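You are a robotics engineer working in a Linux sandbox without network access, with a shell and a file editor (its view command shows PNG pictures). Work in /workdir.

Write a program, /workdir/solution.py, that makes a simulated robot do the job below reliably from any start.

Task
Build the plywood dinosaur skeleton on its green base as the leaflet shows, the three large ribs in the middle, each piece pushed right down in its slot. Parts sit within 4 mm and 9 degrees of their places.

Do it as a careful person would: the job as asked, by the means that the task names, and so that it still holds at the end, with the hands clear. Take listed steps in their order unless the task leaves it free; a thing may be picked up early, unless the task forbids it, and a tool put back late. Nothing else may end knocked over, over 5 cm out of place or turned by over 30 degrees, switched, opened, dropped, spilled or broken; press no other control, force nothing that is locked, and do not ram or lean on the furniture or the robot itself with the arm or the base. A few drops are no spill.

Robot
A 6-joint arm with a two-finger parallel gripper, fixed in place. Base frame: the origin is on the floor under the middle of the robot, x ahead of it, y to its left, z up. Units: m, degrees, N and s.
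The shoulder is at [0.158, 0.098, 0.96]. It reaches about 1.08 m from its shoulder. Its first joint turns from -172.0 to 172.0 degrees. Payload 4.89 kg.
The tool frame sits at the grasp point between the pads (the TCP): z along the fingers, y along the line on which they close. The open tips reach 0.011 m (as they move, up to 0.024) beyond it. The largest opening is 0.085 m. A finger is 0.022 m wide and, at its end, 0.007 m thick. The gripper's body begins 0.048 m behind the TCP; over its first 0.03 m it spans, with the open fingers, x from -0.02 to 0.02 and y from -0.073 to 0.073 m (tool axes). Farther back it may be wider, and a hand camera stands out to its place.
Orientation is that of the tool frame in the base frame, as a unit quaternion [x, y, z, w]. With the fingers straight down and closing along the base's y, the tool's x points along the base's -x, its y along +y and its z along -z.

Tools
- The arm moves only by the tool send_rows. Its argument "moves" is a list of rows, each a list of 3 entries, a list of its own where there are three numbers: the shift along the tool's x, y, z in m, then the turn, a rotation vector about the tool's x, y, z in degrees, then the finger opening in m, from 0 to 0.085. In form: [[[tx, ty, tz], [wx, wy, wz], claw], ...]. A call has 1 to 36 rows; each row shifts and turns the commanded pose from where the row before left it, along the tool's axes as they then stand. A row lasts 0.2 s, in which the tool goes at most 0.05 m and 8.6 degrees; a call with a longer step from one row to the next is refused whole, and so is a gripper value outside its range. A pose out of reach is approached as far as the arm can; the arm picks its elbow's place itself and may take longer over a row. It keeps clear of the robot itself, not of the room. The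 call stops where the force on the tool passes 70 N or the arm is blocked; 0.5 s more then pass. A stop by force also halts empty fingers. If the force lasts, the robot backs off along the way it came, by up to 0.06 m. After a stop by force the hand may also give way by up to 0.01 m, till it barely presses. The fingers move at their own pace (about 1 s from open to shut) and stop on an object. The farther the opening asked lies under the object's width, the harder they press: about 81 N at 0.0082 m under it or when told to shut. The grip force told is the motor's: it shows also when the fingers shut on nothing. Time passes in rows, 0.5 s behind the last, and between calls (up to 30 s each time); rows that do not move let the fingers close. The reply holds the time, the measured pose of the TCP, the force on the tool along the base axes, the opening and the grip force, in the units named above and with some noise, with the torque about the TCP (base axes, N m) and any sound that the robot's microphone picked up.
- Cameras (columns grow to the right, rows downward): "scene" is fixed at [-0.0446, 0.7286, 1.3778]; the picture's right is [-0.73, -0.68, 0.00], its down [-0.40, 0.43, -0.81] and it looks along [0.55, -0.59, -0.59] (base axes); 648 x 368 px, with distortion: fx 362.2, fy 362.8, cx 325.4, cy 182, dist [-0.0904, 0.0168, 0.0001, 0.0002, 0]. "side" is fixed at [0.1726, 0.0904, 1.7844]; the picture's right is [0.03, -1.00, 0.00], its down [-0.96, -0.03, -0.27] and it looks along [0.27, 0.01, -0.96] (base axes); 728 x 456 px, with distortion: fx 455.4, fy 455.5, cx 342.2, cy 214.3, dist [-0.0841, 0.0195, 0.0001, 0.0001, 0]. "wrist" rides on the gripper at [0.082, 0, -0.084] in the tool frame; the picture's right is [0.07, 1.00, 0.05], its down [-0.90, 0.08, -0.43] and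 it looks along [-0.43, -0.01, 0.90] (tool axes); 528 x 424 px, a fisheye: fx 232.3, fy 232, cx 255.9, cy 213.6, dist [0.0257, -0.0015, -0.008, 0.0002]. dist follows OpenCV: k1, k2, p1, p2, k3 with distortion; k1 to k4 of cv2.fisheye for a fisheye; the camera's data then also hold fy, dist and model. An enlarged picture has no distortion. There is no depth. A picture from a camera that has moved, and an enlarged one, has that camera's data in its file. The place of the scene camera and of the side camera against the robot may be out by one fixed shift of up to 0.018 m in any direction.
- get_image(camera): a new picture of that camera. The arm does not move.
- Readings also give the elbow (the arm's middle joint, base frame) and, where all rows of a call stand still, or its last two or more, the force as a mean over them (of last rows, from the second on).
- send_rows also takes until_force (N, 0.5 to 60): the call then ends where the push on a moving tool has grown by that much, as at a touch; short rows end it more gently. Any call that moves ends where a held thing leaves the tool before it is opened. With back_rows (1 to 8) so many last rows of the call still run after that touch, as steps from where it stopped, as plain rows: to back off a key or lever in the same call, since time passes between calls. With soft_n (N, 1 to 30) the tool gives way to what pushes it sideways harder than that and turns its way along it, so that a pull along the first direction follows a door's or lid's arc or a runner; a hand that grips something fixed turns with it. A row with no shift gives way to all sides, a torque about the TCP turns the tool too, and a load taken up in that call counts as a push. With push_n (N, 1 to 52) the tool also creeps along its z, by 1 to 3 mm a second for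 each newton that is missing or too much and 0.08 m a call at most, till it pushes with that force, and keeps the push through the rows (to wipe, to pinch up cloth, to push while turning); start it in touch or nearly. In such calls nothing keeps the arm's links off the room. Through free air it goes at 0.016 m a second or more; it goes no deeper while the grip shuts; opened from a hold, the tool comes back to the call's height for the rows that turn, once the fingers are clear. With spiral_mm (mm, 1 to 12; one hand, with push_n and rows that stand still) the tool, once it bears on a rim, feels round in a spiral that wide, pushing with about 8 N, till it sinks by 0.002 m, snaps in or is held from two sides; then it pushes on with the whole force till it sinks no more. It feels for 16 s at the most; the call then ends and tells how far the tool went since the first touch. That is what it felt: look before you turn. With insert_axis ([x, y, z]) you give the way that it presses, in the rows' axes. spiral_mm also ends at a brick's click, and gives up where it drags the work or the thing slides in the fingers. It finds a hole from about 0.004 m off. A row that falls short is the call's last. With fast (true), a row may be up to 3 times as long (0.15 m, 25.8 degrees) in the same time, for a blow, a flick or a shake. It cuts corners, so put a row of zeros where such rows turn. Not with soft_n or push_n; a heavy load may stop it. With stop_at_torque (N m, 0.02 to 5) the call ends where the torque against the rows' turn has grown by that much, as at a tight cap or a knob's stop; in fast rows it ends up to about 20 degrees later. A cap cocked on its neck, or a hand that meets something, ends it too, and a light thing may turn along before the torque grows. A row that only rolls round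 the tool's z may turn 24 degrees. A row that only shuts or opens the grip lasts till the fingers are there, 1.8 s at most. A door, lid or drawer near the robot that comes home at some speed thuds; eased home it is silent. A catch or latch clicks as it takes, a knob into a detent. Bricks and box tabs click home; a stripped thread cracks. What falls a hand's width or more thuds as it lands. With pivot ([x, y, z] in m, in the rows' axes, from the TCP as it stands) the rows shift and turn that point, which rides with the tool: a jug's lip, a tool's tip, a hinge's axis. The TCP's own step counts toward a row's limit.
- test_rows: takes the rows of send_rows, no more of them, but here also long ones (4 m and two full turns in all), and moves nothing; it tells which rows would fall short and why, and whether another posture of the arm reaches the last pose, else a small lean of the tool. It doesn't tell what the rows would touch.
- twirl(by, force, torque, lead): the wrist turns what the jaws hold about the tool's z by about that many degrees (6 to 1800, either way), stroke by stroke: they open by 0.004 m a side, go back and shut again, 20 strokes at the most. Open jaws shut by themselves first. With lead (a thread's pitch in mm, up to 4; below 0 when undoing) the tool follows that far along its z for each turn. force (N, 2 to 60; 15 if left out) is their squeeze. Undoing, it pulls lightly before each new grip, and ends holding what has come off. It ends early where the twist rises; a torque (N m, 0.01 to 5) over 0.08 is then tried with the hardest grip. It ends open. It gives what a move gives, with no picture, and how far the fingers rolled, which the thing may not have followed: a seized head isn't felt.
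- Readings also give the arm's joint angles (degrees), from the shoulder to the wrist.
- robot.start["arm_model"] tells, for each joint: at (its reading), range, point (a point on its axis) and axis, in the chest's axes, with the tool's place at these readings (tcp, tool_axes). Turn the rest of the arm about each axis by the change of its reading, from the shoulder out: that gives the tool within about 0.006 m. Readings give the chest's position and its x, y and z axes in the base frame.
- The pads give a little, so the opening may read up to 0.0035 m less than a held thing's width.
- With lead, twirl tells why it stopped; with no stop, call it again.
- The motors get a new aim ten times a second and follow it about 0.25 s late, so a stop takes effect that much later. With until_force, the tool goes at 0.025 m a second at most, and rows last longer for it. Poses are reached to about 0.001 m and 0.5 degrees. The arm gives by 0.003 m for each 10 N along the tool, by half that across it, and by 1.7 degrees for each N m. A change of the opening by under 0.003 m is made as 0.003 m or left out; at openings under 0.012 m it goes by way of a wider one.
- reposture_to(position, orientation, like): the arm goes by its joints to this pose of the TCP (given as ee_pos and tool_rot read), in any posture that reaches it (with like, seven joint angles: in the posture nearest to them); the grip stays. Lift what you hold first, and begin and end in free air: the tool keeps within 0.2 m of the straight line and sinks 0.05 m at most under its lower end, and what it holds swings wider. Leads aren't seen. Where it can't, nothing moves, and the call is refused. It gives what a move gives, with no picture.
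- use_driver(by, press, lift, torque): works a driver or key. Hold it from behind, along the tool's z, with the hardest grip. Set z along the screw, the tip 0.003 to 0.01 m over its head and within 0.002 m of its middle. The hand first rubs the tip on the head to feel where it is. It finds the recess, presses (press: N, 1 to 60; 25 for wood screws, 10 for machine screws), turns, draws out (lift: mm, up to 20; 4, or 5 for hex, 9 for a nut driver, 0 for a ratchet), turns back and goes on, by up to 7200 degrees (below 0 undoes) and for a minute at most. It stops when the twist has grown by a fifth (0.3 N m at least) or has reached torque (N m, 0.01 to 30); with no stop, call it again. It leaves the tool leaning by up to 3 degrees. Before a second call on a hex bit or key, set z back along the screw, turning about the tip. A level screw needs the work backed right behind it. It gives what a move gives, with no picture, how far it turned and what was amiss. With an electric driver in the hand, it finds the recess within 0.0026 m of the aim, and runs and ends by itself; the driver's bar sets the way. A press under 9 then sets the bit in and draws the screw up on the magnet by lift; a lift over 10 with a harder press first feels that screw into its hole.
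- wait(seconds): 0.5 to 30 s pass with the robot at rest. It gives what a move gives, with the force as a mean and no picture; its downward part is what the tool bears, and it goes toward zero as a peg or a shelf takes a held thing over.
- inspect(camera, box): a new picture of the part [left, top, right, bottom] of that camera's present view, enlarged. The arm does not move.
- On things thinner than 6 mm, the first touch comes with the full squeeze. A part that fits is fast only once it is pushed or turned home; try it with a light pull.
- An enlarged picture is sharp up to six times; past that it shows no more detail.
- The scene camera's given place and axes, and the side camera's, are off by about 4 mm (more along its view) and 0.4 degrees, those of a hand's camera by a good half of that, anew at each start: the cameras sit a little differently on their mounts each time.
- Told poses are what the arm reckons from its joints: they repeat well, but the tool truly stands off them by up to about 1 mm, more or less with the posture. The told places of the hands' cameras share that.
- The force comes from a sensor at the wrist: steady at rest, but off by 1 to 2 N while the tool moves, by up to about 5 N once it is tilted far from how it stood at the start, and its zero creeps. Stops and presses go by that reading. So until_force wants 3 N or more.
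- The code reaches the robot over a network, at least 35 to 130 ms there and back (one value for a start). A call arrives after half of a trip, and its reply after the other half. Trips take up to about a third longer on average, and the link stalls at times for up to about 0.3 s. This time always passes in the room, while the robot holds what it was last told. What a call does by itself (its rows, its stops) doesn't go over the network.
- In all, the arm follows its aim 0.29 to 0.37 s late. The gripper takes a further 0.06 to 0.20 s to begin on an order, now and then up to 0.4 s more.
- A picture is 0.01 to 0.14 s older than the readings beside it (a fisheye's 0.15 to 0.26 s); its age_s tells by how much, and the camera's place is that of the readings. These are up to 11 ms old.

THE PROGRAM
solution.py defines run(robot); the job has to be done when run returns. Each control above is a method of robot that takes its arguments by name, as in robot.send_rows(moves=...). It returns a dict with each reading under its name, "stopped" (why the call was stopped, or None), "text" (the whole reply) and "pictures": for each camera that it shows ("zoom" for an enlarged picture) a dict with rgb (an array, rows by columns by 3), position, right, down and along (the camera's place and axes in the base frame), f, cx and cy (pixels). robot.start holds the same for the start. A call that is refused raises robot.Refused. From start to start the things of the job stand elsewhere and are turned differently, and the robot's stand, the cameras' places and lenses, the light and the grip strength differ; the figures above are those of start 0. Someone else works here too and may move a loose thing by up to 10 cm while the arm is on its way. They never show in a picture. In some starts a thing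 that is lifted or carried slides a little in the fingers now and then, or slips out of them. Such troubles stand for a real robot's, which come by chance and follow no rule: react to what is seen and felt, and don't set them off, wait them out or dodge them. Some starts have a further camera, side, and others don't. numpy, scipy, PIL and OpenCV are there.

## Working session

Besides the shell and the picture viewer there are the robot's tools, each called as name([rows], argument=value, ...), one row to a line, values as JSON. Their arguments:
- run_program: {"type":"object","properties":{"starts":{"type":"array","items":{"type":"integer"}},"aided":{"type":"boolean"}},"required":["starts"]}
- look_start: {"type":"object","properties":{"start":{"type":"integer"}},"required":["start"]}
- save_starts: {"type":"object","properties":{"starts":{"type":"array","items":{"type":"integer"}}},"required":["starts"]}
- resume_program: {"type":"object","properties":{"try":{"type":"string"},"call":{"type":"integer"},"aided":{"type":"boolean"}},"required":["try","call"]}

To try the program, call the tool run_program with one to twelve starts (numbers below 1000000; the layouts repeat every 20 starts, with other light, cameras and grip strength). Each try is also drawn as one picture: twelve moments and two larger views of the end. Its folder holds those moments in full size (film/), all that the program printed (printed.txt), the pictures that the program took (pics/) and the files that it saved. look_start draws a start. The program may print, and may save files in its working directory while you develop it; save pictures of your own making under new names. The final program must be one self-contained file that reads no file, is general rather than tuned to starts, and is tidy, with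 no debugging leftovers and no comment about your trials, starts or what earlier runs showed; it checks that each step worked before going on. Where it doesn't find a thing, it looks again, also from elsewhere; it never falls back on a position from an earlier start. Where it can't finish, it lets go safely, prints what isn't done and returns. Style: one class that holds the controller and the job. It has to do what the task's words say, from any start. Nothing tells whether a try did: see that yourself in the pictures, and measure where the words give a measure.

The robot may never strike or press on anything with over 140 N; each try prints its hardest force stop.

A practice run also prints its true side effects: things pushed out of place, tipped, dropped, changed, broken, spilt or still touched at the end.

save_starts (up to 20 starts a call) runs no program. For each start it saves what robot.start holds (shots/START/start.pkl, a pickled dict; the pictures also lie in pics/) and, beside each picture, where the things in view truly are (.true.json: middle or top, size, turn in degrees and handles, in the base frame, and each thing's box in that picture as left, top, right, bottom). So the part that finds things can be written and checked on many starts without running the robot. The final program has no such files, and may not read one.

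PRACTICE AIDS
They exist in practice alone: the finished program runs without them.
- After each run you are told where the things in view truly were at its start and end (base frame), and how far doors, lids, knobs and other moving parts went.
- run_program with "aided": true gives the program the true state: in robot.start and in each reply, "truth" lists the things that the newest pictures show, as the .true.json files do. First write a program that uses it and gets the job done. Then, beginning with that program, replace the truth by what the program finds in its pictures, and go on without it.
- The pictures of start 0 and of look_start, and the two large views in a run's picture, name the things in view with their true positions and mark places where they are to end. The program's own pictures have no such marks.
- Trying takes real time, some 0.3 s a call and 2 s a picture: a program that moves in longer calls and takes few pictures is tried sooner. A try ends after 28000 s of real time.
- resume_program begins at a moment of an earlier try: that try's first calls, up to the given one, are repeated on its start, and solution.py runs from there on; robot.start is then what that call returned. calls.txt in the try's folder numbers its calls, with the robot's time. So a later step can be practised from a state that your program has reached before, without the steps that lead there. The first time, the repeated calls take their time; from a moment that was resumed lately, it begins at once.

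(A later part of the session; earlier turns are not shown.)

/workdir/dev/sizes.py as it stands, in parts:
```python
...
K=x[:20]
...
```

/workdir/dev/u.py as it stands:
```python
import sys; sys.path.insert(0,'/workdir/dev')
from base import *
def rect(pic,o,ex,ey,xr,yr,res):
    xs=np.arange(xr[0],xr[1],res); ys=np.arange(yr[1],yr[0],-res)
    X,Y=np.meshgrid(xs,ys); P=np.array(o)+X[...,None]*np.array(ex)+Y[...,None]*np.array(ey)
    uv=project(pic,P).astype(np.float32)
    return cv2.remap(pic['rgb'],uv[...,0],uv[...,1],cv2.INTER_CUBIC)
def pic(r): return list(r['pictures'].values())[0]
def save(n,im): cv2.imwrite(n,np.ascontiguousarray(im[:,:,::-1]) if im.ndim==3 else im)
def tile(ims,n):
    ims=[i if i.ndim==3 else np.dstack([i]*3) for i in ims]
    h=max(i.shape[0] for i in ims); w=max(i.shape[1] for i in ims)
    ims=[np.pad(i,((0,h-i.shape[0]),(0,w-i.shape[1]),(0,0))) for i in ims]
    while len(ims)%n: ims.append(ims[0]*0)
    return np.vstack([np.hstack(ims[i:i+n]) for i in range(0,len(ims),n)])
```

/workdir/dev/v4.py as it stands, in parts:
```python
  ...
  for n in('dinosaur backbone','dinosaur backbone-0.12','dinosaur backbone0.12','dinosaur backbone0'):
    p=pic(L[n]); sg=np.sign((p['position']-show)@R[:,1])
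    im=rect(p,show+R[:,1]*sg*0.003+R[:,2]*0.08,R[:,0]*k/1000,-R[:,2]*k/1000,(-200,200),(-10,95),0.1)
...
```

View /workdir/dev/a.png

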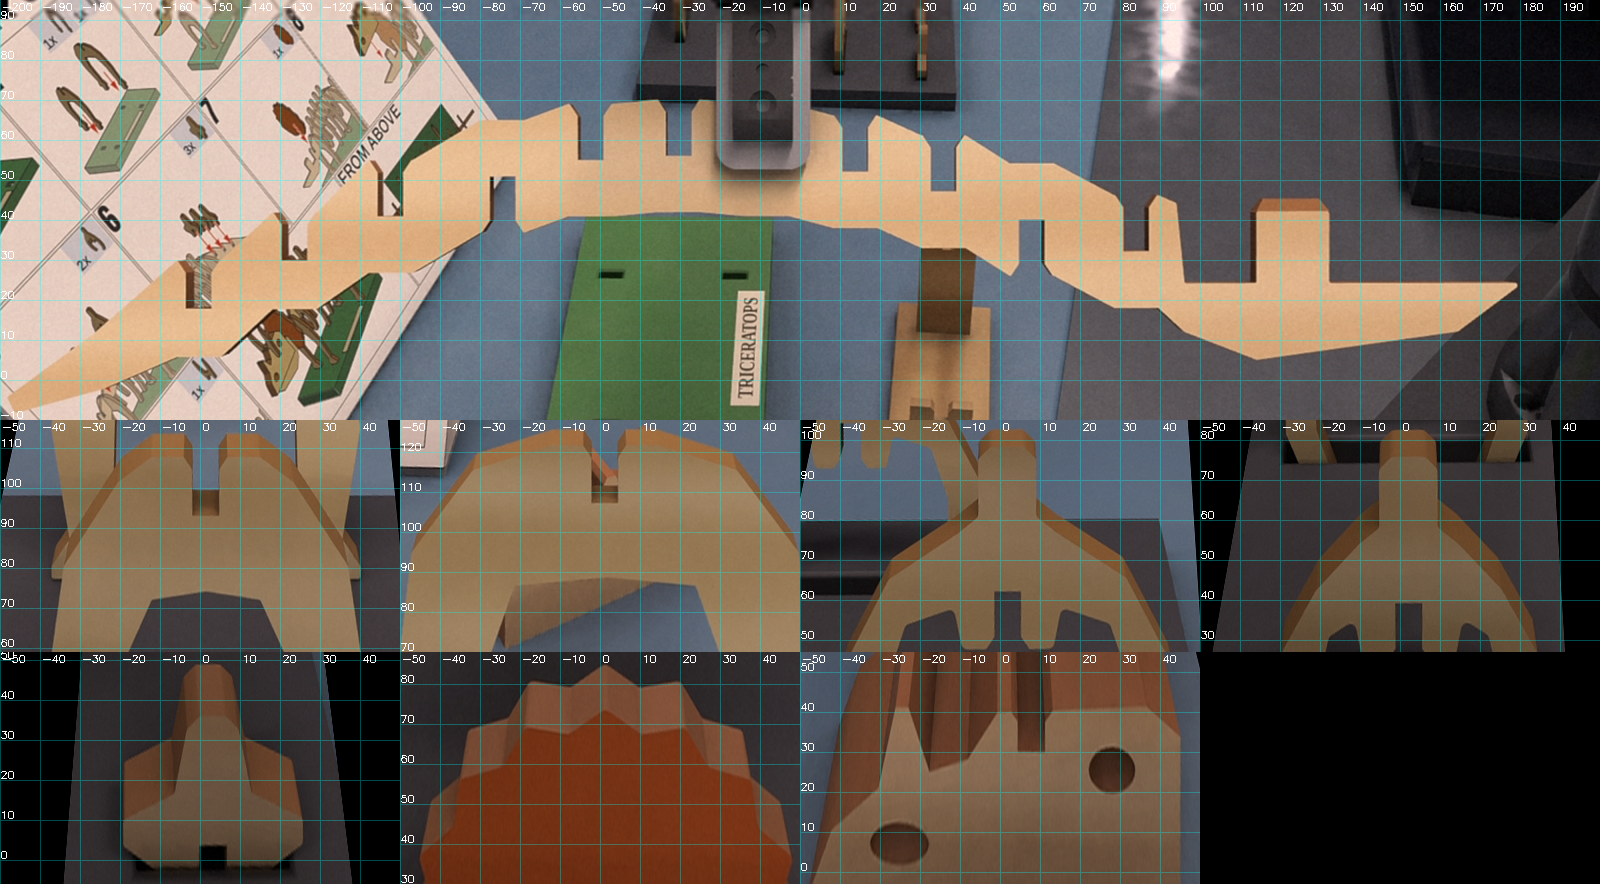

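```bash
cd /workdir/dev
cat > holders.py <<'E'
from sizes import *
for hn,names in(('rib holder',('large rib','small rib','tail bone')),('leg holder',('small leg frame','large leg frame','neck frill','horn piece')),('backbone holder',('dinosaur backbone',))):
    A=[]
    for s in range(20):
        h=[t for t in TT[s] if t['name']==hn]
        if not h: continue
        h=h[0]; a=np.radians(h['yaw']); k=K[s]/1.029
        R=np.array([[np.cos(a),np.sin(a)],[-np.sin(a),np.cos(a)]])
        A.append([[*(R@(np.array(t['centre'][:2])-h['centre'][:2])/k*1000),(t['foot_top_z'][0]-h['foot_top_z'][0])/k*1000,(t['yaw']-h['yaw'])%360] for t in TT[s] if t['name'] in names])
    print(hn); print(np.round(np.c_[np.mean(A,0),np.std(A,0)],1))
E
python3 holders.py
```

```text
rib holder
[[-47.9  30.2   5.7 180.    0.6   0.3   0.5   0. ]
 [ 48.2  29.8   5.7 180.    0.5   0.4   0.5   0. ]
 [  0.5  90.1   5.7 180.    0.7   0.4   0.5   0. ]
 [-48.1 -29.9   5.7 180.    0.3   0.4   0.5   0. ]
 [ 48.  -30.2   5.7 180.    0.4   0.5   0.5   0. ]
 [-66.4 -89.8   5.7 180.    0.5   0.6   0.5   0. ]
 [ -0.4 -89.9   5.7 180.    0.3   0.5   0.5   0. ]
 [ 65.7 -90.2   5.7 180.    0.4   0.5   0.5   0. ]]
leg holder
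[[-1.00e-01  2.96e+01  6.40e+00  1.80e+02  5.00e-01  1.00e-01  5.00e-01
   0.00e+00]
 [ 3.00e-01  9.01e+01  6.40e+00  1.80e+02  7.00e-01  5.00e-01  5.00e-01
   0.00e+00]
 [-2.00e-01 -3.01e+01  6.40e+00  1.80e+02  4.00e-01  3.00e-01  5.00e-01
   0.00e+00]
 [ 6.15e+01 -9.03e+01  6.40e+00  1.80e+02  5.00e-01  4.00e-01  5.00e-01
   0.00e+00]]
backbone holder
[[ 0.9  0.2 12.2  0.   0.4  0.4  0.4  0. ]]
```

save_starts(starts=[20,21,22,23,24,25,26,27,28,29,30,31,32,33,34,35,36,37,38,39])

```text
shots/20: start.pkl, pics/000_scene.true.json, pics/000_wrist.true.json, pics/000_side.true.json
shots/21: start.pkl, pics/000_scene.true.json, pics/000_wrist.true.json, pics/000_side.true.json
shots/22: start.pkl, pics/000_scene.true.json, pics/000_wrist.true.json, pics/000_side.true.json
shots/23: start.pkl, pics/000_scene.true.json, pics/000_wrist.true.json, pics/000_side.true.json
shots/24: start.pkl, pics/000_scene.true.json, pics/000_wrist.true.json, pics/000_side.true.json
shots/25: start.pkl, pics/000_scene.true.json, pics/000_wrist.true.json, pics/000_side.true.json
shots/26: start.pkl, pics/000_scene.true.json, pics/000_wrist.true.json, pics/000_side.true.json
shots/27: start.pkl, pics/000_scene.true.json, pics/000_wrist.true.json, pics/000_side.true.json
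shots/28: start.pkl, pics/000_scene.true.json, pics/000_wrist.true.json, pics/000_side.true.json
shots/29: start.pkl, pics/000_scene.true.json, pics/000_wrist.true.json, pics/000_side.true.json
shots/30: start.pkl, pics/000_scene.true.json, pics/000_wrist.true.json, pics/000_side.true.json
shots/31: start.pkl, pics/000_scene.true.json, pics/000_wrist.true.json, pics/000_side.true.json
shots/32: start.pkl, pics/000_scene.true.json, pics/000_wrist.true.json, pics/000_side.true.json
shots/33: start.pkl, pics/000_scene.true.json, pics/000_wrist.true.json, pics/000_side.true.json
shots/34: start.pkl, pics/000_scene.true.json, pics/000_wrist.true.json, pics/000_side.true.json
shots/35: start.pkl, pics/000_scene.true.json, pics/000_wrist.true.json, pics/000_side.true.json
shots/36: start.pkl, pics/000_scene.true.json, pics/000_wrist.true.json, pics/000_side.true.json
shots/37: start.pkl, pics/000_scene.true.json, pics/000_wrist.true.json, pics/000_side.true.json
shots/38: start.pkl, pics/000_scene.true.json, pics/000_wrist.true.json, pics/000_side.true.json
shots/39: start.pkl, pics/000_scene.true.json, pics/000_wrist.true.json, pics/000_side.true.json
```

```bash
mkdir -p /workdir/src; cd /workdir/src; cat > a_head.py <<'E'
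"""Builds the plywood dinosaur skeleton on its green base, in the leaflet's order.

Every piece of the kit is a flat outline with a thickness. These outlines are fitted to the
edges in the hand camera's pictures: in the holder before a piece is gripped, in the fingers
before it is put in, and in the skeleton afterwards.
"""
from types import SimpleNamespace

import cv2
import numpy as np
from scipy import ndimage
from scipy.spatial import cKDTree
from scipy.spatial.transform import Rotation

MM = 0.001
DEG = np.pi / 180
UP = np.array([0.0, 0.0, 1.0])

E
cat > b_kit.py <<'E'
# The kit's drawing in mm, as pairs x, z. Its true size is measured by the camera.
# Symmetrical pieces are given by their right half.
HALF_OUTLINES = {
    "small leg frame": """0,77 13,75 21,57.5 22,23.3 15,15.3 15,11 20,11 20,2 21.6,0 32.5,0
        34.2,2.3 34.2,11 40,11 40,15.4 32.3,24.3 38.2,54.7 34.2,83.2 21.3,103 12,109 5.2,109
        3.25,106 3.25,95""",
    "large leg frame": """0,88.1 21.8,86 30,62.5 30.8,23.3 26,15.3 26,11 30.8,11 30.8,2.3 32.5,0
        43.5,0 45,2.2 45,11 51,11 51,15.4 45.1,24.2 51,60.3 47,94.4 32,114.1 12,120 5.2,120
        3.25,117 3.25,106""",
    "large rib": """3.25,62 3.25,51 5.2,48 10.7,48 12.9,57.8 24.8,54 30,38.5 30,19.6 23.3,0 32,0
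        40,18.5 40,43.3 28.8,65 7,80 7,94 4,97""",
    "small rib": """3.25,42 3.25,31 5.2,28 10.8,28 12.9,37.5 19.3,33.8 21.1,26.2 21.1,13.6 14.3,0
        23,0 31,12.8 31,29.7 22.4,45 7,60 7,74 4,77""",
    "tail bone": "3.25,14 3.25,3 5.2,0 12,0 13.1,8.1 21,14 21,20 9,25.5 6,41.5 3.5,44",
    "neck frill": """3.25,14 3.25,3 5.2,0 22,0 36,12 45.7,25 41,34.7 43.7,45.7 35.8,52.7 34.2,63.6
        24.4,66.7 19,75.6 8.5,74.6 0,80""",
    "horn piece": "9.5,11 9.5,3 11.6,0 17.8,0 20,17.2 24,34.8 21.7,57 19,57 14.2,35.5 8,24",
}
OUTLINES = {
    "skull": """-44,0 44,0 38,17 28.5,27 25,47 22,47 17,31.5 7.5,34.5 0,46 -3,46 -5,43 -5,36
        -11.5,36 -11.5,43 -13.5,46 -36,47 -44,39""",
    "backbone": """-190,4 -188,0 -166,6 -147.5,14 -136.5,14 -123.5,26 -112.5,26 -99.5,35 -88.5,35
        -71.2,45 -69.25,48 -69.25,59 -62.75,59 -62.75,48 -60.8,45 -49.5,49 -38.5,49 -22,50 5.5,49
        16.5,46 27.5,46 38.5,41 49.5,41 60.8,34 62.75,37 62.75,48 69.25,48 69.25,37 71.2,34
        86.5,26 97.5,26 104,20 122,13 172,20 188,32 140,32 140,53 122,53 122,32 104,32 102,52
        97.2,54 95.25,51 95.25,40 88.75,40 88.75,51 86.8,54 71.5,62 60.5,62 49.2,69 47.25,66
        47.25,55 40.75,55 40.75,66 38.8,69 27.2,74 25.25,71 25.25,60 18.75,60 18.75,71 16.8,74
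        5.2,77 3.25,74 3.25,63 -3.25,63 -3.25,74 -5.2,77 -16.8,78 -18.75,75 -18.75,64 -25.25,64
        -25.25,75 -27.2,78 -38.8,77 -40.75,74 -40.75,63 -47.25,63 -47.25,74 -49.2,77 -60.5,73
        -71.5,73 -88.8,63 -90.75,60 -90.75,49 -97.25,49 -97.25,60 -99.2,63 -112.8,50 -114.75,47
        -114.75,38 -121.25,38 -121.25,47 -123.2,50 -136.8,38 -138.75,35 -138.75,26 -145.25,26
        -145.25,35 -147.2,38 -168,20""",
}

E
cat > c_vision.py <<'E'

def frame(position=(0, 0, 0), yaw=0.0):
    """An upright pose, as a 4 x 4 matrix."""
    return nudge([*position, 0, 0, yaw])


def nudge(step):
    """The pose for a shift followed by a rotation vector."""
    pose = np.eye(4)
    pose[:3, :3] = cv2.Rodrigues(np.array(step[3:6], float))[0]
    pose[:3, 3] = step[:3]
    return pose


def shifted(pose, shift):
    return frame(shift) @ pose


def about(point, step):
    """A nudge that turns about the given point."""
    return frame(point) @ nudge(step) @ frame(-np.asarray(point))


def transform(pose, points):
    return np.asarray(points) @ pose[:3, :3].T + pose[:3, 3]


def inverse(pose):
    return np.linalg.inv(pose)


def yaw_of(pose):
    return np.arctan2(pose[1, 0], pose[0, 0])


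def turn_between(first, second):
    """The rotation vector from one pose to another, in the first one's axes."""
    return Rotation.from_matrix(first[:3, :3].T @ second[:3, :3]).as_rotvec()


def length(vectors):
    return np.linalg.norm(vectors, axis=-1)


def unit(vectors):
    return vectors / np.maximum(length(vectors), 1e-12)[..., None]


def grid(*axes):
    return np.stack(np.meshgrid(*axes, indexing="ij"), -1)


def outline_of(kind):
    text = HALF_OUTLINES.get(kind) or OUTLINES[kind]
    points = np.array([pair.split(",") for pair in text.split()], float)
    if kind in HALF_OUTLINES:
        points = np.vstack([points, points[points[:, 0] > 0][::-1] * [-1, 1]])
    return points


def prism(outline, thickness, pose, tint=None):
    """A body with an anticlockwise outline in its x, z plane and a thickness along its y."""
    count = len(outline)
    corners = np.insert(outline, 1, 0, axis=1)
    following = np.roll(corners, -1, axis=0)
    rims = unit(np.cross([0, 1, 0], following - corners))
    face = np.tile([0.0, 1.0, 0.0], (count, 1))
    half = face * thickness / 2
    return SimpleNamespace(
        outline=outline, thickness=thickness, pose=pose, tint=tint,
        low=(corners - half).min(0), high=(corners + half).max(0),
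        middle=(corners.min(0) + corners.max(0)) / 2,
        starts=np.vstack([corners + half, corners - half, corners - half]),
        ends=np.vstack([following + half, following - half, corners + half]),
        first_faces=np.vstack([face, -face, np.roll(rims, 1, axis=0)]),
        second_faces=np.vstack([rims, rims, rims]))


def block(size, pose, tint=None):
    """A box that stands on its origin."""
    x, y, z = size
    return prism(np.array([[-x / 2, 0], [x / 2, 0], [x / 2, z], [-x / 2, z]]), y, pose, tint)


def posed(body, pose):
    return SimpleNamespace(**{**vars(body), "pose": pose})


def inside(outline, points):
    """Which points of the plane lie within an outline."""
    a, b = outline, np.roll(outline, -1, axis=0)
    x, z = points[:, :1], points[:, 1:]
    spans = (a[:, 1] > z) != (b[:, 1] > z)
    slope = (b[:, 0] - a[:, 0]) / np.where(a[:, 1] == b[:, 1], 1, b[:, 1] - a[:, 1])
    return (spans & (x < a[:, 0] + (z - a[:, 1]) * slope)).sum(1) % 2 == 1


def cross2(a, b):
    return a[..., 0] * b[..., 1] - a[..., 1] * b[..., 0]


def blocked(starts, ends, bodies):
    """Which of the straight lines from starts to ends pass through one of the bodies."""
    hit = np.zeros(len(starts), bool)
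    for body in bodies:
        back = inverse(body.pose)
        origin = transform(back, starts)
        way = transform(back, ends) - origin + 1e-12
        low, high = (body.low - origin) / way, (body.high - origin) / way
        enter = np.maximum(np.minimum(low, high).max(1), 0)
        leave = np.minimum(np.maximum(low, high).min(1), 1)
        near = np.flatnonzero((enter < leave) & ~hit)
        if len(near):
            first = (origin + way * enter[:, None])[near, ::2]
            span = (way * (leave - enter)[:, None])[near, None, ::2]
            sides = np.roll(body.outline, -1, axis=0) - body.outline
            gap = body.outline - first[:, None]
            divisor = cross2(span, sides) + 1e-30
            s, t = cross2(gap, sides) / divisor, cross2(gap, span) / divisor
            crossing = ((s > 0) & (s < 1) & (t > 0) & (t < 1)).any(1)
            hit[near] = crossing | inside(body.outline, first)
    return hit


def view_of(picture, correction=np.eye(4), screens=()):
    """A picture with its lens, its pose, and the bodies that hide a part of it."""
    pose = np.eye(4)
    axes = np.array([picture["right"], picture["down"], picture["along"]]).T
    pose[:3, :3] = Rotation.from_matrix(axes).as_matrix()
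    pose[:3, 3] = picture["position"]
    rgb = cv2.GaussianBlur(np.asarray(picture["rgb"], np.float32), (0, 0), 0.7)
    red, green, blue = np.moveaxis(np.log(rgb + 10), 2, 0)
    light = (red + green + blue) / 3
    return SimpleNamespace(
        rgb=rgb, pose=pose @ correction, screens=list(screens),
        tints={"wood": red - 0.35 * green - 0.65 * blue, "green": green - (red + blue) / 2,
               "white": light, "black": -light},
        focal=np.array([picture["f"], picture.get("fy", picture["f"])]),
        centre=np.array([picture["cx"], picture["cy"]]) - PIXEL_SHIFT,
        size=np.array(rgb.shape[1::-1]),
        dist=picture.get("dist"), fisheye=picture.get("model") == "fisheye")


def project(view, points, pose=None):
    """Pixels of points, seen from the view's own pose or from another one."""
    local = transform(inverse(view.pose if pose is None else pose), points)
    flat, depth, k = local[..., :2], local[..., 2:], view.dist
    if view.fisheye:
        radius = length(flat)[..., None] + 1e-12
        angle = np.minimum(np.arctan2(radius, depth), 1.5)
        flat = flat / radius * angle * np.polyval([k[3], k[2], k[1], k[0], 1], angle ** 2)
    else:
        flat = flat / np.maximum(depth, 1e-3)
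        if k is not None:
            square = np.minimum((flat ** 2).sum(-1, keepdims=True), 2)
            flat = flat * np.polyval([k[4], k[1], k[0], 1], square)
    return flat * view.focal + view.centre


def in_picture(view, pixels, margin=2):
    within = ((pixels > margin) & (pixels < view.size - 1 - margin)).all(-1)
    if view.fisheye:
        within &= length(pixels - view.centre) < 0.48 * view.size[0] - margin
    return within


def sample(image, pixels):
    """The image's values at any array of pixels."""
    flat = np.asarray(pixels, np.float32).reshape(-1, 2)
    padded = np.pad(flat, ((0, 1024 - len(flat) % 1024), (0, 0))).reshape(-1, 1024, 2)
    values = cv2.remap(image, padded, None, cv2.INTER_LINEAR, borderMode=cv2.BORDER_REPLICATE)
    channels = image.shape[2:]
    return values.reshape(-1, *channels)[:len(flat)].reshape(pixels.shape[:-1] + channels)


def pixels_per_metre(view, body):
    middle = transform(body.pose, body.middle)
    return view.focal[0] / length(middle - view.pose[:3, 3])


def edge_points(view, body, bodies, spacing=5):
    """Points on the edges of a body that the view shows, with outward normals in the picture."""
    eye = view.pose[:3, 3]
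    scale = pixels_per_metre(view, body)
    counts = np.maximum(length(body.ends - body.starts) * scale / spacing, 1).astype(int)
    edge = np.repeat(np.arange(len(counts)), counts)
    share = (np.arange(len(edge)) - (np.cumsum(counts) - counts)[edge] + 1) / (counts[edge] + 1)
    along = (body.ends - body.starts)[edge]
    local = body.starts[edge] + share[:, None] * along
    first, second = body.first_faces[edge], body.second_faces[edge]
    sight = unit(transform(inverse(body.pose), eye) - local)
    facing = np.array([(first * sight).sum(1), (second * sight).sum(1)]) > 0
    outer = facing[0] != facing[1]
    keep = outer | (facing[0] & ((first * second).sum(1) < np.cos(14 * DEG)))
    local, along, outer = local[keep], unit(along[keep]), outer[keep]
    outward = unit(first + second)[keep]
    points = transform(body.pose, local)
    beside = transform(body.pose, local + 0.1 * MM * outward)
    pixels = project(view, points)
    stretch = project(view, transform(body.pose, local + 0.1 * MM * along)) - pixels
    normals = unit(stretch)[:, ::-1] * [1, -1]
    normals *= np.where((normals * (project(view, beside) - pixels)).sum(1) < 0, -1, 1)[:, None]
    seen = in_picture(view, pixels, 4) & (length(stretch) > 0.02 * MM * scale)
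    seen[seen] = ~blocked(beside[seen], eye, bodies + view.screens)
    alike = [other for other in bodies if other.tint == body.tint]
    clear = outer & seen
    clear[clear] = ~blocked(beside[clear], 2 * beside[clear] - eye, alike)
    return SimpleNamespace(local=local[seen], pixels=pixels[seen], normals=normals[seen],
                           clear=clear[seen], scale=scale)


def find_edges(image, pixels, normals, reach, least):
    """How far along each normal the image has an edge, and whether it has one at all.

    In an image of one channel, only an edge at which the value falls counts.
    """
    reach = int(np.ceil(reach))
    steps = np.arange(-reach - 2, reach + 3)
    line = pixels[:, None] + steps[:, None] * normals[:, None]
    across = normals[:, None, ::-1] * [1.3, -1.3]
    profile = sum(sample(image, line + side * across) for side in (-1, 0, 1)) / 3
    slope = profile[:, :-2] - profile[:, 2:]
    if image.ndim == 3:
        slope = length(slope)
    before, here, after = slope[:, :-2], slope[:, 1:-1], slope[:, 2:]
    peaks = (here >= before) & (here > after) & (here > least)
    merit = peaks * np.sqrt(np.abs(here)) * np.exp(-(steps[2:-2] / reach) ** 2)
    best = np.arange(len(pixels)), merit.argmax(1)
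    bend = np.minimum(before[best] - 2 * here[best] + after[best], -1e-6)
    found = peaks[best]
    return found * (best[1] - reach + 0.5 * (before[best] - after[best]) / bend), found


def match_edges(view, body, bodies, reach):
    """Pairs points on a body's edges with edges in the picture.

    From afar only the outer edges are used, by the body's colour; close by, all of them.
    """
    edges = edge_points(view, body, bodies)
    pixels, normals = edges.pixels, edges.normals
    span = max(reach * edges.scale, 2)
    if reach > 0.9 * MM:
        offsets, found = find_edges(view.tints[body.tint], pixels, normals, span, 0.07)
        found &= edges.clear
    else:
        offsets, found = find_edges(view.rgb, pixels, normals, span, 7)
        a, b = cKDTree(pixels).query_pairs(5, output_type="ndarray").T
        gap = np.abs(((pixels[a] - pixels[b]) * normals[a]).sum(1))
        crowded = (np.abs((normals[a] * normals[b]).sum(1)) > 0.9) & (gap > 0.7) & (gap < 3.5)
        found[a[crowded]] = found[b[crowded]] = False
    targets = pixels + offsets[:, None] * normals
    return edges.local[found], targets[found], normals[found], span


def fit(views, bodies, place, spread, others=(), reaches=(4, 2, 1, 0.6, 0.4)):
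    """Least squares fit of bodies to the edges in the views.

    place(x) gives the poses of the bodies and of the cameras, spread tells how far from zero
    each x may be, and reaches how far (mm) edges are sought in each round.
    """
    spread = np.asarray(spread, float)
    x = np.zeros(len(spread))
    for reach in reaches:
        poses, cameras = place(x * spread)
        now = [posed(body, pose) for body, pose in zip(bodies, poses)]
        matches = [(i, j, *match_edges(posed(view, cameras[i]), body, now + list(others),
                                       reach * MM))
                   for i, view in enumerate(views) for j, body in enumerate(now)]

        def misses(x):
            poses, cameras = place(x * spread)
            return np.concatenate([
                ((project(views[i], transform(poses[j], local), cameras[i]) - targets)
                 * normals).sum(1) for i, j, local, targets, normals, _ in matches])

        spans = np.concatenate([np.full(len(match[2]), match[5]) for match in matches])
        miss = misses(x)
        slopes = np.array([(misses(x + 1e-3 * step) - miss) / 1e-3 for step in np.eye(len(x))]).T
        for tighten in (0.7, 0.5, 0.35, 0.25, 0.2, 0.15):
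            width = np.maximum(spans * tighten, 0.5)
            weighted = slopes.T / (1 + (miss / width) ** 2) ** 2
            x = x - np.linalg.solve(weighted @ slopes + np.eye(len(x)), weighted @ miss + x)
            miss = misses(x)
    return x * spread


def agreement(views, body, others=(), within=0.6 * MM):
    """The share of a body's outer edges that the views show where its pose puts them."""
    hits = []
    for view in views:
        edges = edge_points(view, body, [body, *others])
        span = max(within * edges.scale, 1.2)
        offsets, found = find_edges(view.tints[body.tint], edges.pixels, edges.normals, span, 0.06)
        hits.extend((found & (np.abs(offsets) < span))[edges.clear])
    return np.sum(hits) / max(len(hits), 12)


def green_patches(view):
    """Where green things of about the base's size are, the likeliest first."""
    red, green, blue = np.moveaxis(np.log(cv2.GaussianBlur(view.rgb, (0, 0), 1) + 10), 2, 0)
    greenness = np.minimum(green - red - np.median(green - red) + 0.1,
                           green - blue - np.median(green - blue))
    mask = cv2.morphologyEx((greenness > 0.25).astype(np.uint8), cv2.MORPH_OPEN, np.ones((3, 3)))
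    labels, count = ndimage.label(mask)
    merits = ndimage.sum(greenness ** 2, labels, np.arange(1, count + 1))
    places = []
    for index in np.argsort(-merits)[:3]:
        hull = cv2.convexHull(np.argwhere(labels == index + 1)[:, ::-1].astype(np.float32))
        lens = np.array([[view.focal[0], 0, view.centre[0]], [0, view.focal[1], view.centre[1]],
                         [0, 0, 1]])
        undistort = cv2.fisheye.undistortPoints if view.fisheye else cv2.undistortPoints
        rays = np.insert(undistort(hull, lens, view.dist)[:, 0], 2, 1, axis=1) @ view.pose[:3, :3].T
        if len(hull) > 3 and rays[:, 2].max() < -0.1:
            (x, y), sides, _ = cv2.minAreaRect(np.float32(rays[:, :2] / -rays[:, 2:]))
            drop = np.sqrt(BASE[0] * BASE[1] / (sides[0] * sides[1])) * MM
            places.append(view.pose[:3, 3] + drop * np.array([x, y, -1]))
    return places

E
cat >> b_kit.py <<'E'
BASE = (250, 120, 16)
PIXEL_SHIFT = 0.0
E
cd ../dev; cat > lib.py <<'E'
import glob,pickle,json,sys,time
exec(compile(''.join(open(f).read() for f in sorted(glob.glob('/workdir/src/[a-z]_*.py'))),'/workdir/dev/all.py','exec'))
open('/workdir/dev/all.py','w').write(''.join(open(f).read() for f in sorted(glob.glob('/workdir/src/[a-z]_*.py'))))
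from u import save,tile,pic
KS=np.array([0.9828,0.9564,0.972,0.9781,1.0674,1.111,1.0372,1.0826,1.0534,1.0493,0.9664,0.953,0.9769,1.0789,1.0379,1.1021,1.0652,1.094,0.9885,1.0024])/1.029
def draw(view,bodies,others=(),z=1):
    im=np.clip(view.rgb,0,255).astype(np.uint8); im=cv2.resize(im,None,fx=z,fy=z)
    for b in bodies:
        e=edge_points(view,b,list(bodies)+list(others))
        for p,c in zip(e.pixels,e.clear):
            q=(p+0.5)*z-0.5
            cv2.circle(im,(int(q[0]*16),int(q[1]*16)),10,(0,255,0) if c else (0,255,255),-1,cv2.LINE_AA,4)
    return im
E
cat > t1.py <<'E'
from lib import *
for s in range(40):
    d=pickle.load(open(f'/workdir/shots/{s}/start.pkl','rb'))
    T=json.load(open(f'/workdir/shots/{s}/pics/000_scene.true.json'))['things']
    bb=[t for t in T if t['name']=='dinosaur backbone'][0]; sk=[t for t in T if t['name']=='dinosaur skull'][0]
    w=d['pictures']['wrist']
    print(s,bb['centre'],bb['size'][0],sk['centre'][:2],[np.round(green_patches(view_of(d['pictures'][c]))[:1],2).tolist() for c in ('scene','side') if c in d['pictures']],d['pictures']['scene']['position'].round(2),w['rgb'].shape[:2],w['f'],w['model'][:4])
E
python3 t1.py
```

```text
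0 [0.359, 0.172, 0.786] 0.361 [0.437, 0.553] [[[0.51, 0.25, 0.74]], [[0.51, 0.27, 0.72]]] [-0.04  0.73  1.38] (424, 528) 232.3 fish
1 [0.325, 0.374, 0.783] 0.351 [0.285, 0.853] [[[0.45, 0.52, 0.73]], [[0.42, 0.51, 0.66]]] [ 0.52 -0.36  1.37] (424, 528) 226.0 fish
2 [0.347, 0.246, 0.786] 0.357 [0.092, 0.523] [[[0.44, 0.35, 0.74]], [[0.47, 0.51, 0.43]]] [-0.14  0.51  1.59] (424, 528) 229.4 fish
3 [0.377, 0.114, 0.782] 0.359 [0.226, 0.333] [[[0.44, 0.29, 0.72]], [[0.43, 0.32, 0.69]]] [-0.2   0.41  1.53] (424, 528) 236.7 fish
4 [0.383, -0.068, 0.799] 0.392 [0.604, 0.119] [[[0.48, 0.09, 0.8]], [[0.48, 0.07, 0.83]]] [0.09 0.53 1.6 ] (424, 528) 226.4 fish
5 [0.387, 0.339, 0.791] 0.408 [0.356, 0.861] [[[0.5, 0.37, 0.82]], [[0.89, 0.68, -0.3]]] [ 0.73 -0.32  1.4 ] (424, 528) 236.6 fish
6 [0.546, -0.026, 0.8] 0.381 [0.458, 0.494] [[[0.66, 0.06, 0.79]], [[0.8, 0.15, 0.36]]] [0.03 0.57 1.51] (424, 528) 246.5 fish
7 [0.312, 0.39, 0.787] 0.398 [0.303, 0.859] [[[0.36, 0.48, 0.82]], [[0.42, 0.49, 0.81]]] [-0.3   0.47  1.53] (424, 528) 241.3 fish
8 [0.398, 0.323, 0.785] 0.387 [0.515, 0.566] [[[0.51, 0.36, 0.81]], [[0.56, 0.34, 0.79]]] [-0.25  0.51  1.45] (424, 528) 223.3 fish
9 [0.33, 0.256, 0.796] 0.385 [0.096, 0.677] [[[0.46, 0.33, 0.78]], [[0.48, 0.33, 0.79]]] [-0.23  0.64  1.61] (424, 528) 239.7 fish
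10 [0.283, 0.388, 0.794] 0.355 [0.264, 0.821] [[[0.39, 0.51, 0.75]], [[0.37, 0.53, 0.69]]] [-0.39  0.55  1.45] (424, 528) 242.7 fish
11 [0.393, 0.113, 0.781] 0.35 [0.285, 0.416] [[[0.5, 0.22, 0.74]], [[0.53, 0.2, 0.7]]] [ 0.39 -0.63  1.36] (424, 528) 244.9 fish
12 [0.299, 0.211, 0.798] 0.359 [0.24, 0.656] [[[0.4, 0.34, 0.73]], [[0.4, 0.34, 0.69]]] [-0.26  0.35  1.6 ] (424, 528) 243.1 fish
13 [0.351, 0.339, 0.787] 0.396 [0.256, 0.548] [[[0.43, 0.39, 0.79]], [[0.42, 0.46, 0.8]]] [ 0.48 -0.35  1.45] (424, 528) 227.5 fish
14 [0.337, 0.327, 0.786] 0.381 [0.079, 0.519] [[[0.43, 0.36, 0.79]], [[0.5, 0.46, 0.54]]] [ 0.61 -0.71  1.51] (424, 528) 217.7 fish
15 [0.252, 0.463, 0.804] 0.405 [0.251, 0.815] [[[0.22, 0.63, 0.86]], [[0.34, 0.59, 0.81]]] [-0.7   0.78  1.69] (424, 528) 231.8 fish
16 [0.457, 0.12, 0.794] 0.391 [0.379, 0.444] [[[0.53, 0.01, 0.85]], [[0.95, 0.05, -0.18]]] [ 0.06 -0.96  1.53] (424, 528) 229.6 fish
17 [0.454, 0.155, 0.797] 0.402 [0.574, 0.37] [[[0.55, 0.12, 0.82]], [[0.72, 0.14, 0.39]]] [ 0.35 -0.6   1.42] (424, 528) 226.0 fish
18 [0.477, 0.244, 0.785] 0.363 [0.343, 0.434] [[[0.54, 0.37, 0.73]], [[0.66, 0.58, 0.2]]] [0.96 0.04 1.68] (424, 528) 217.1 fish
19 [0.428, 0.209, 0.799] 0.368 [0.348, 0.368] [[[0.46, 0.37, 0.78]], [[0.48, 0.37, 0.77]]] [-0.16  0.68  1.48] (424, 528) 237.3 fish
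20 [0.359, 0.172, 0.786] 0.361 [0.437, 0.553] [[[0.49, 0.24, 0.74]], [[0.48, 0.25, 0.71]]] [ 0.36 -0.57  1.93] (424, 528) 224.1 fish
21 [0.325, 0.374, 0.783] 0.351 [0.285, 0.853] [[[0.46, 0.5, 0.74]], [[0.75, 0.75, -0.16]]] [ 0.44 -0.53  1.76] (424, 528) 217.8 fish
22 [0.347, 0.246, 0.786] 0.357 [0.092, 0.523] [[[0.43, 0.39, 0.73]], [[0.45, 0.36, 0.71]]] [ 0.58 -0.76  1.52] (424, 528) 229.9 fish
23 [0.377, 0.114, 0.782] 0.359 [0.226, 0.333] [[[0.42, 0.27, 0.75]], [[0.43, 0.28, 0.69]]] [ 0.43 -0.55  1.41] (424, 528) 233.0 fish
24 [0.383, -0.068, 0.799] 0.392 [0.604, 0.119] [[[0.52, 0.01, 0.8]], [[0.51, 0.17, 0.49]]] [ 0.4  -0.74  1.4 ] (424, 528) 236.2 fish
25 [0.387, 0.339, 0.791] 0.408 [0.356, 0.861] [[[0.37, 0.48, 0.82]], [[0.52, 0.48, 0.6]]] [-0.35  0.53  1.42] (424, 528) 233.8 fish
26 [0.546, -0.026, 0.8] 0.381 [0.458, 0.494] [[[0.68, 0.02, 0.79]], [[0.7, 0.03, 0.8]]] [ 0.18 -0.53  1.62] (424, 528) 214.6 fish
27 [0.312, 0.39, 0.787] 0.398 [0.303, 0.859] [[[0.38, 0.52, 0.8]], [[0.4, 0.57, 0.62]]] [-0.3   0.72  1.45] (424, 528) 232.3 fish
28 [0.399, 0.323, 0.785] 0.387 [0.515, 0.566] [[[0.53, 0.36, 0.78]], [[0.56, 0.35, 0.78]]] [-0.03  0.67  1.6 ] (424, 528) 231.0 fish
29 [0.33, 0.257, 0.796] 0.385 [0.096, 0.677] [[[0.47, 0.32, 0.79]], [[0.48, 0.34, 0.79]]] [ 0.5  -0.34  1.68] (424, 528) 247.1 fish
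30 [0.283, 0.388, 0.794] 0.355 [0.264, 0.821] [[[0.38, 0.53, 0.75]], [[0.38, 0.56, 0.66]]] [-0.41  0.62  1.4 ] (424, 528) 239.5 fish
31 [0.393, 0.113, 0.781] 0.35 [0.285, 0.416] [[[0.5, 0.21, 0.72]], [[0.52, 0.18, 0.69]]] [ 0.48 -0.63  1.36] (424, 528) 232.5 fish
32 [0.299, 0.211, 0.798] 0.359 [0.241, 0.656] [[[0.38, 0.34, 0.77]], [[1.96, 0.93, -3.48]]] [-0.38  0.51  1.4 ] (424, 528) 238.1 fish
33 [0.351, 0.339, 0.787] 0.396 [0.256, 0.548] [[[0.33, 0.45, 0.82]], [[0.42, 0.46, 0.81]]] [-0.42  0.41  1.39] (424, 528) 238.5 fish
34 [0.337, 0.327, 0.786] 0.381 [0.079, 0.519] [[[0.4, 0.41, 0.77]], [[0.41, 0.42, 0.78]]] [-0.37  0.53  1.91] (424, 528) 216.0 fish
35 [0.252, 0.463, 0.804] 0.405 [0.25, 0.815] [[[0.24, 0.56, 0.86]], [[0.36, 0.58, 0.85]]] [-0.48  0.38  1.43] (424, 528) 237.7 fish
36 [0.457, 0.12, 0.794] 0.391 [0.379, 0.444] [[[0.57, 0.2, 0.82]], [[0.89, 0.28, -0.17]]] [0.1  0.72 1.44] (424, 528) 244.6 fish
37 [0.454, 0.155, 0.797] 0.402 [0.574, 0.37] [[[0.55, 0.1, 0.84]], [[0.56, 0.17, 0.81]]] [ 0.26 -0.53  1.49] (424, 528) 237.5 fish
38 [0.477, 0.244, 0.785] 0.363 [0.343, 0.434] [[[0.53, 0.39, 0.77]], [[0.56, 0.48, 0.49]]] [-0.3   0.54  1.42] (424, 528) 226.6 fish
39 [0.428, 0.209, 0.799] 0.368 [0.348, 0.368] [[[0.49, 0.37, 0.76]], [[0.5, 0.38, 0.74]]] [-0.22  0.39  1.52] (424, 528) 232.4 fish
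```

```bash
cd /workdir/src; python3 - <<'E'
s=open('c_vision.py').read()
i=s.index('def green_patches')
s=s[:i]+'''def green_patches(view):
    """Green things taken for the base, the likeliest first: the pose that its size suggests."""
    red, green, blue = np.moveaxis(np.log(cv2.GaussianBlur(view.rgb, (0, 0), 1) + 10), 2, 0)
    greenness = np.minimum(green - red - np.median(green - red) + 0.1,
                           green - blue - np.median(green - blue))
    mask = cv2.morphologyEx((greenness > 0.25).astype(np.uint8), cv2.MORPH_OPEN, np.ones((3, 3)))
    labels, count = ndimage.label(mask)
    merits = ndimage.sum(greenness ** 2, labels, np.arange(1, count + 1))
    lens = np.array([[view.focal[0], 0, view.centre[0]], [0, view.focal[1], view.centre[1]],
                     [0, 0, 1]])
    undistort = cv2.fisheye.undistortPoints if view.fisheye else cv2.undistortPoints
    poses = []
    for index in np.argsort(-merits)[:3]:
        hull = cv2.convexHull(np.argwhere(labels == index + 1)[:, ::-1].astype(np.float32))
        rays = np.insert(undistort(hull, lens, view.dist)[:, 0], 2, 1, axis=1)
        rays = rays @ view.pose[:3, :3].T
        if len(hull) > 3 and rays[:, 2].max() < -0.1:
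            (x, y), (a, b), angle = cv2.minAreaRect(np.float32(rays[:, :2] / -rays[:, 2:]))
            drop = np.sqrt(BASE[0] * BASE[1] / (a * b)) * MM
            poses.append(frame(view.pose[:3, 3] + drop * np.array([x, y, -1]),
                               (angle + 90 * (b > a)) * DEG))
    return poses


def meeting_point(lines):
    """The point nearest to lines that are each given by two points."""
    across = [np.eye(3) - np.outer(unit(b - a), unit(b - a)) for a, b in lines]
    return np.linalg.solve(sum(across), sum(m @ a for m, (a, _) in zip(across, lines)))


def corners_of(body, margin=0.0):
    return transform(body.pose, grid(*zip(body.low - margin, body.high + margin)).reshape(-1, 3))


def hand_at(position, heading):
    """The tool's pose with the fingers down and the camera on the side of the heading."""
    return frame(position, heading) @ np.diag([1.0, -1, -1, 1])


def tip_reach(opening):
    """How far the finger tips stand out beyond the TCP."""
    return np.interp(opening, [0, 0.02, 0.04, 0.06, 0.085], [24, 23.6, 21.8, 18.4, 11]) * MM


def hand_bodies(tool, opening, margin=0.0):
    """Boxes around the fingers, the gripper, its camera and the wrist."""
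    tip, inner = tip_reach(opening) / MM, opening / 2 / MM
    fingers = [((-11, 11), (inner, inner + 7.5), (tip - 38, tip)),
               ((-8, 8), (inner + 7, inner + 14), (tip - 38, tip - 6)),
               ((-14, 14), (inner, inner + 31), (tip - 58, tip - 36)),
               ((-20, 20), (4, 73), (-80, tip - 52))]
    boxes = fingers + [(x, (-y[1], -y[0]), z) for x, y, z in fingers]
    boxes += [((-20, 20), (-40, 40), (-80, -48)), ((-58, 45), (-45, 45), (-300, -78)),
              ((45, 108), (-25, 25), (-135, -72))]
    bodies = []
    for box in np.array(boxes) * MM + [-margin, margin]:
        foot = [box[0].mean(), box[1].mean(), box[2, 0]]
        bodies.append(block(box[:, 1] - box[:, 0], tool @ frame(foot)))
    return bodies

'''
open('c_vision.py','w').write(s)
E
cat > m_control.py <<'E'

class SkeletonBuilder:
    """The arm's controller and the job."""

    def __init__(self, robot):
        self.robot = robot
        self.reading = robot.start
        self.opening = OPEN
        self.correction = np.eye(4)
        self.lens = view_of(robot.start["pictures"]["wrist"])
        self.mount = inverse(self.tool) @ self.lens.pose
        model = robot.start["arm_model"]
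        self.pivot = np.array(model["point"][0]) + robot.start["chest position"]
        self.sidestep = np.dot(np.subtract(model["point"][5], model["point"][0]), model["axis"][1])
        self.mm = MM
        self.table = None
        self.base = None

    # Moving

    @property
    def tool(self):
        """The tool's measured pose."""
        pose = frame(self.reading["ee_pos"])
        pose[:3, :3] = Rotation.from_quat(self.reading["tool_rot"]).as_matrix()
        return pose

    def homeward(self, position):
        """The heading at which the last joint is in the middle of its range."""
        x, y = np.subtract(position, self.pivot)[:2]
        return np.arctan2(y, x) - np.arcsin(min(self.sidestep / np.hypot(x, y), 1)) + np.pi

    def twist(self, pose):
        """How far an upright hand at this pose is turned from its homeward heading."""
        return (yaw_of(pose) - self.homeward(pose[:3, 3]) + np.pi) % (2 * np.pi) - np.pi

    def rows_through(self, poses, step, start=None):
        """Rows that lead through the poses in straight lines."""
        rows, here = [], self.tool if start is None else start
        for pose in poses:
            shift, turn = pose[:3, 3] - here[:3, 3], turn_between(here, pose)
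            count = int(max(length(shift) / step, length(turn) / (8 * DEG))) + 1
            for done in range(count):
                axes = here[:3, :3] @ cv2.Rodrigues(turn * done / count)[0]
                rows.append([(shift @ axes / count).tolist(), (turn / count / DEG).tolist(),
                             self.opening])
            here = pose
        return rows

    def send(self, rows, rest=0, **options):
        """Sends rows and some still ones. Tells whether all of them ran in full."""
        rows = rows + [[[0, 0, 0], [0, 0, 0], self.opening]] * rest
        for first in range(0, len(rows), 36):
            self.reading = self.robot.send_rows(moves=rows[first:first + 36], **options)
            if self.reading["stopped"] or "out of reach" in self.reading["text"]:
                return False
        return True

    def move(self, *poses, step=0.04, **options):
        return self.send(self.rows_through(poses, step), **options)

    def settle_at(self, pose):
        """Moves to a nearby pose and takes out what error is left."""
        for _ in range(4):
            if not self.move(pose, step=0.02, rest=2):
                return False
            if (length(self.tool[:3, 3] - pose[:3, 3]) < 0.25 * MM
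                    and length(turn_between(self.tool, pose)) < 0.2 * DEG):
                break
        return True

    def travel(self, goal, height):
        """Goes up, across at the given height and down to an upright pose."""
        start = self.tool
        ends = np.array([start[:3, 3], goal[:3, 3]])
        ends[:, 2] = np.maximum(ends[:, 2], height)
        twists = np.linspace(self.twist(start), self.twist(goal), 4)
        across = [hand_at(place, self.homeward(place) + twist)
                  for place, twist in zip(np.linspace(*ends, 4), twists)]
        return self.move(*across, goal, rest=3)

    def set_opening(self, opening):
        self.opening = float(np.clip(opening, 0, OPEN))
        self.send([], rest=2)

    # Looking

    def wrist_view(self, picture):
        hand = hand_bodies(self.tool, self.reading["grip_width"], 1 * MM)
        return view_of(picture, self.correction, hand[:-1])

    def glance(self):
        """The hand camera's whole picture."""
        return self.wrist_view(self.robot.get_image(camera="wrist")["pictures"]["wrist"])

    def enlarge(self, camera, lens, points):
        pixels = project(lens, points)
        middle = np.clip((pixels.min(0) + pixels.max(0)) / 2, 40, lens.size - 40)
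        half = np.maximum(np.ptp(pixels, axis=0) / 2, lens.size / 12)
        box = [*np.maximum(middle - half, 0), *np.minimum(middle + half, lens.size)]
        return self.robot.inspect(camera=camera, box=[int(v) for v in box])["pictures"]["zoom"]

    def close_up(self, points):
        """An enlarged picture of these points from the hand camera."""
        lens = posed(self.lens, self.tool @ self.mount @ self.correction)
        return self.wrist_view(self.enlarge("wrist", lens, points))

E
cat >> b_kit.py <<'E'
OPEN = 0.085
E
cd ../dev; cat > logwrap.py <<'E'

import pickle as _pk, traceback as _tb
class _Log:
    def __init__(s,r):
        s._r=r; s.start=r.start; s.Refused=r.Refused; s.log=[('start',{},r.start)]
    def __getattr__(s,n):
        f=getattr(s._r,n)
        def g(**k):
            rep=f(**k); s.log.append((n,k,rep)); return rep
        return g
_run=run
def run(robot):
    w=_Log(robot)
    try: _run(w)
    except Exception: _tb.print_exc(file=__import__('sys').stdout)
    finally: _pk.dump(w.log,open('log.pkl','wb'))
E
cat > e4.py <<'E'
def run(robot):
    s=SkeletonBuilder(robot)
    guess=green_patches(view_of(robot.start['pictures']['scene']))[0][:3,3]
    out=unit((guess-s.pivot)*[1,1,0]); left=np.cross(UP,out)
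    lines=[]
    for side in(-0.08,0.08):
        p=guess-0.08*out+side*left; p[2]=s.tool[2,3]
        s.travel(hand_at(p,s.homeward(p)),p[2])
        v=s.glance(); g=green_patches(v)[0]; lines.append((v.pose[:3,3],g[:3,3]))
    c=meeting_point(lines); print('base',c,np.degrees(yaw_of(g)))
    base=block(np.array(BASE)*MM*1.08,frame(c-0.014*UP,yaw_of(g)))
    p=c+0.14*UP
    for tw in(-110,0,110):
        s.travel(hand_at(p,s.homeward(p)+tw*DEG),p[2]); s.send([],rest=2)
        s.close_up(corners_of(base,0.015))
    for lean in(25,-25):
        s.move(hand_at(p+0.02*UP,s.homeward(p)+90*DEG)@nudge([0,0,0,0,lean*DEG,0]),rest=5)
        s.close_up(corners_of(base,0.015))
    s.move(hand_at(p,s.homeward(p)+90*DEG),rest=5)
    for x in (-0.066,0.066): s.close_up(transform(base.pose,[[x-0.02,-0.055,0.014],[x+0.02,0.055,0.014]]))
    out=unit((c-s.pivot)*[1,1,0]); left=np.cross(UP,out)
    for side,fw in((-0.42,-0.03),(-0.25,-0.12),(-0.08,-0.03),(0.1,-0.06),(0.28,-0.12),(0.45,-0.03)):
        q=c+fw*out+side*left+0.22*UP
        print(s.travel(hand_at(q,np.arctan2(-out[1],-out[0])),q[2]),end=' ')
        s.glance()
    s.opening=0.0
    s.travel(hand_at(c+0.06*UP,s.homeward(p)),q[2])
    s.close_up(transform(s.tool,[[0.02,-0.02,0.03],[0,0.02,-0.02]]))
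    s.move(shifted(s.tool,-0.05*UP),step=0.002,until_force=5)
    print(s.reading['ee_pos'],s.reading['force'])
    for i in range(3):
        s.send([[[0,0,0.002],[0,0,0],0]],rest=3); print(s.reading['ee_pos'],s.reading['force'])
    s.move(shifted(s.tool,0.2*UP))
E
cat > mk.sh <<'E'
#!/bin/bash
# mk.sh [extra files]: builds a dev solution.py with logging
cd /workdir; cat src/[a-z]_*.py "$@" dev/logwrap.py > solution.py; python3 -m py_compile solution.py
E
chmod +x mk.sh; ./mk.sh dev/e4.py
```

```text
(no output)
```

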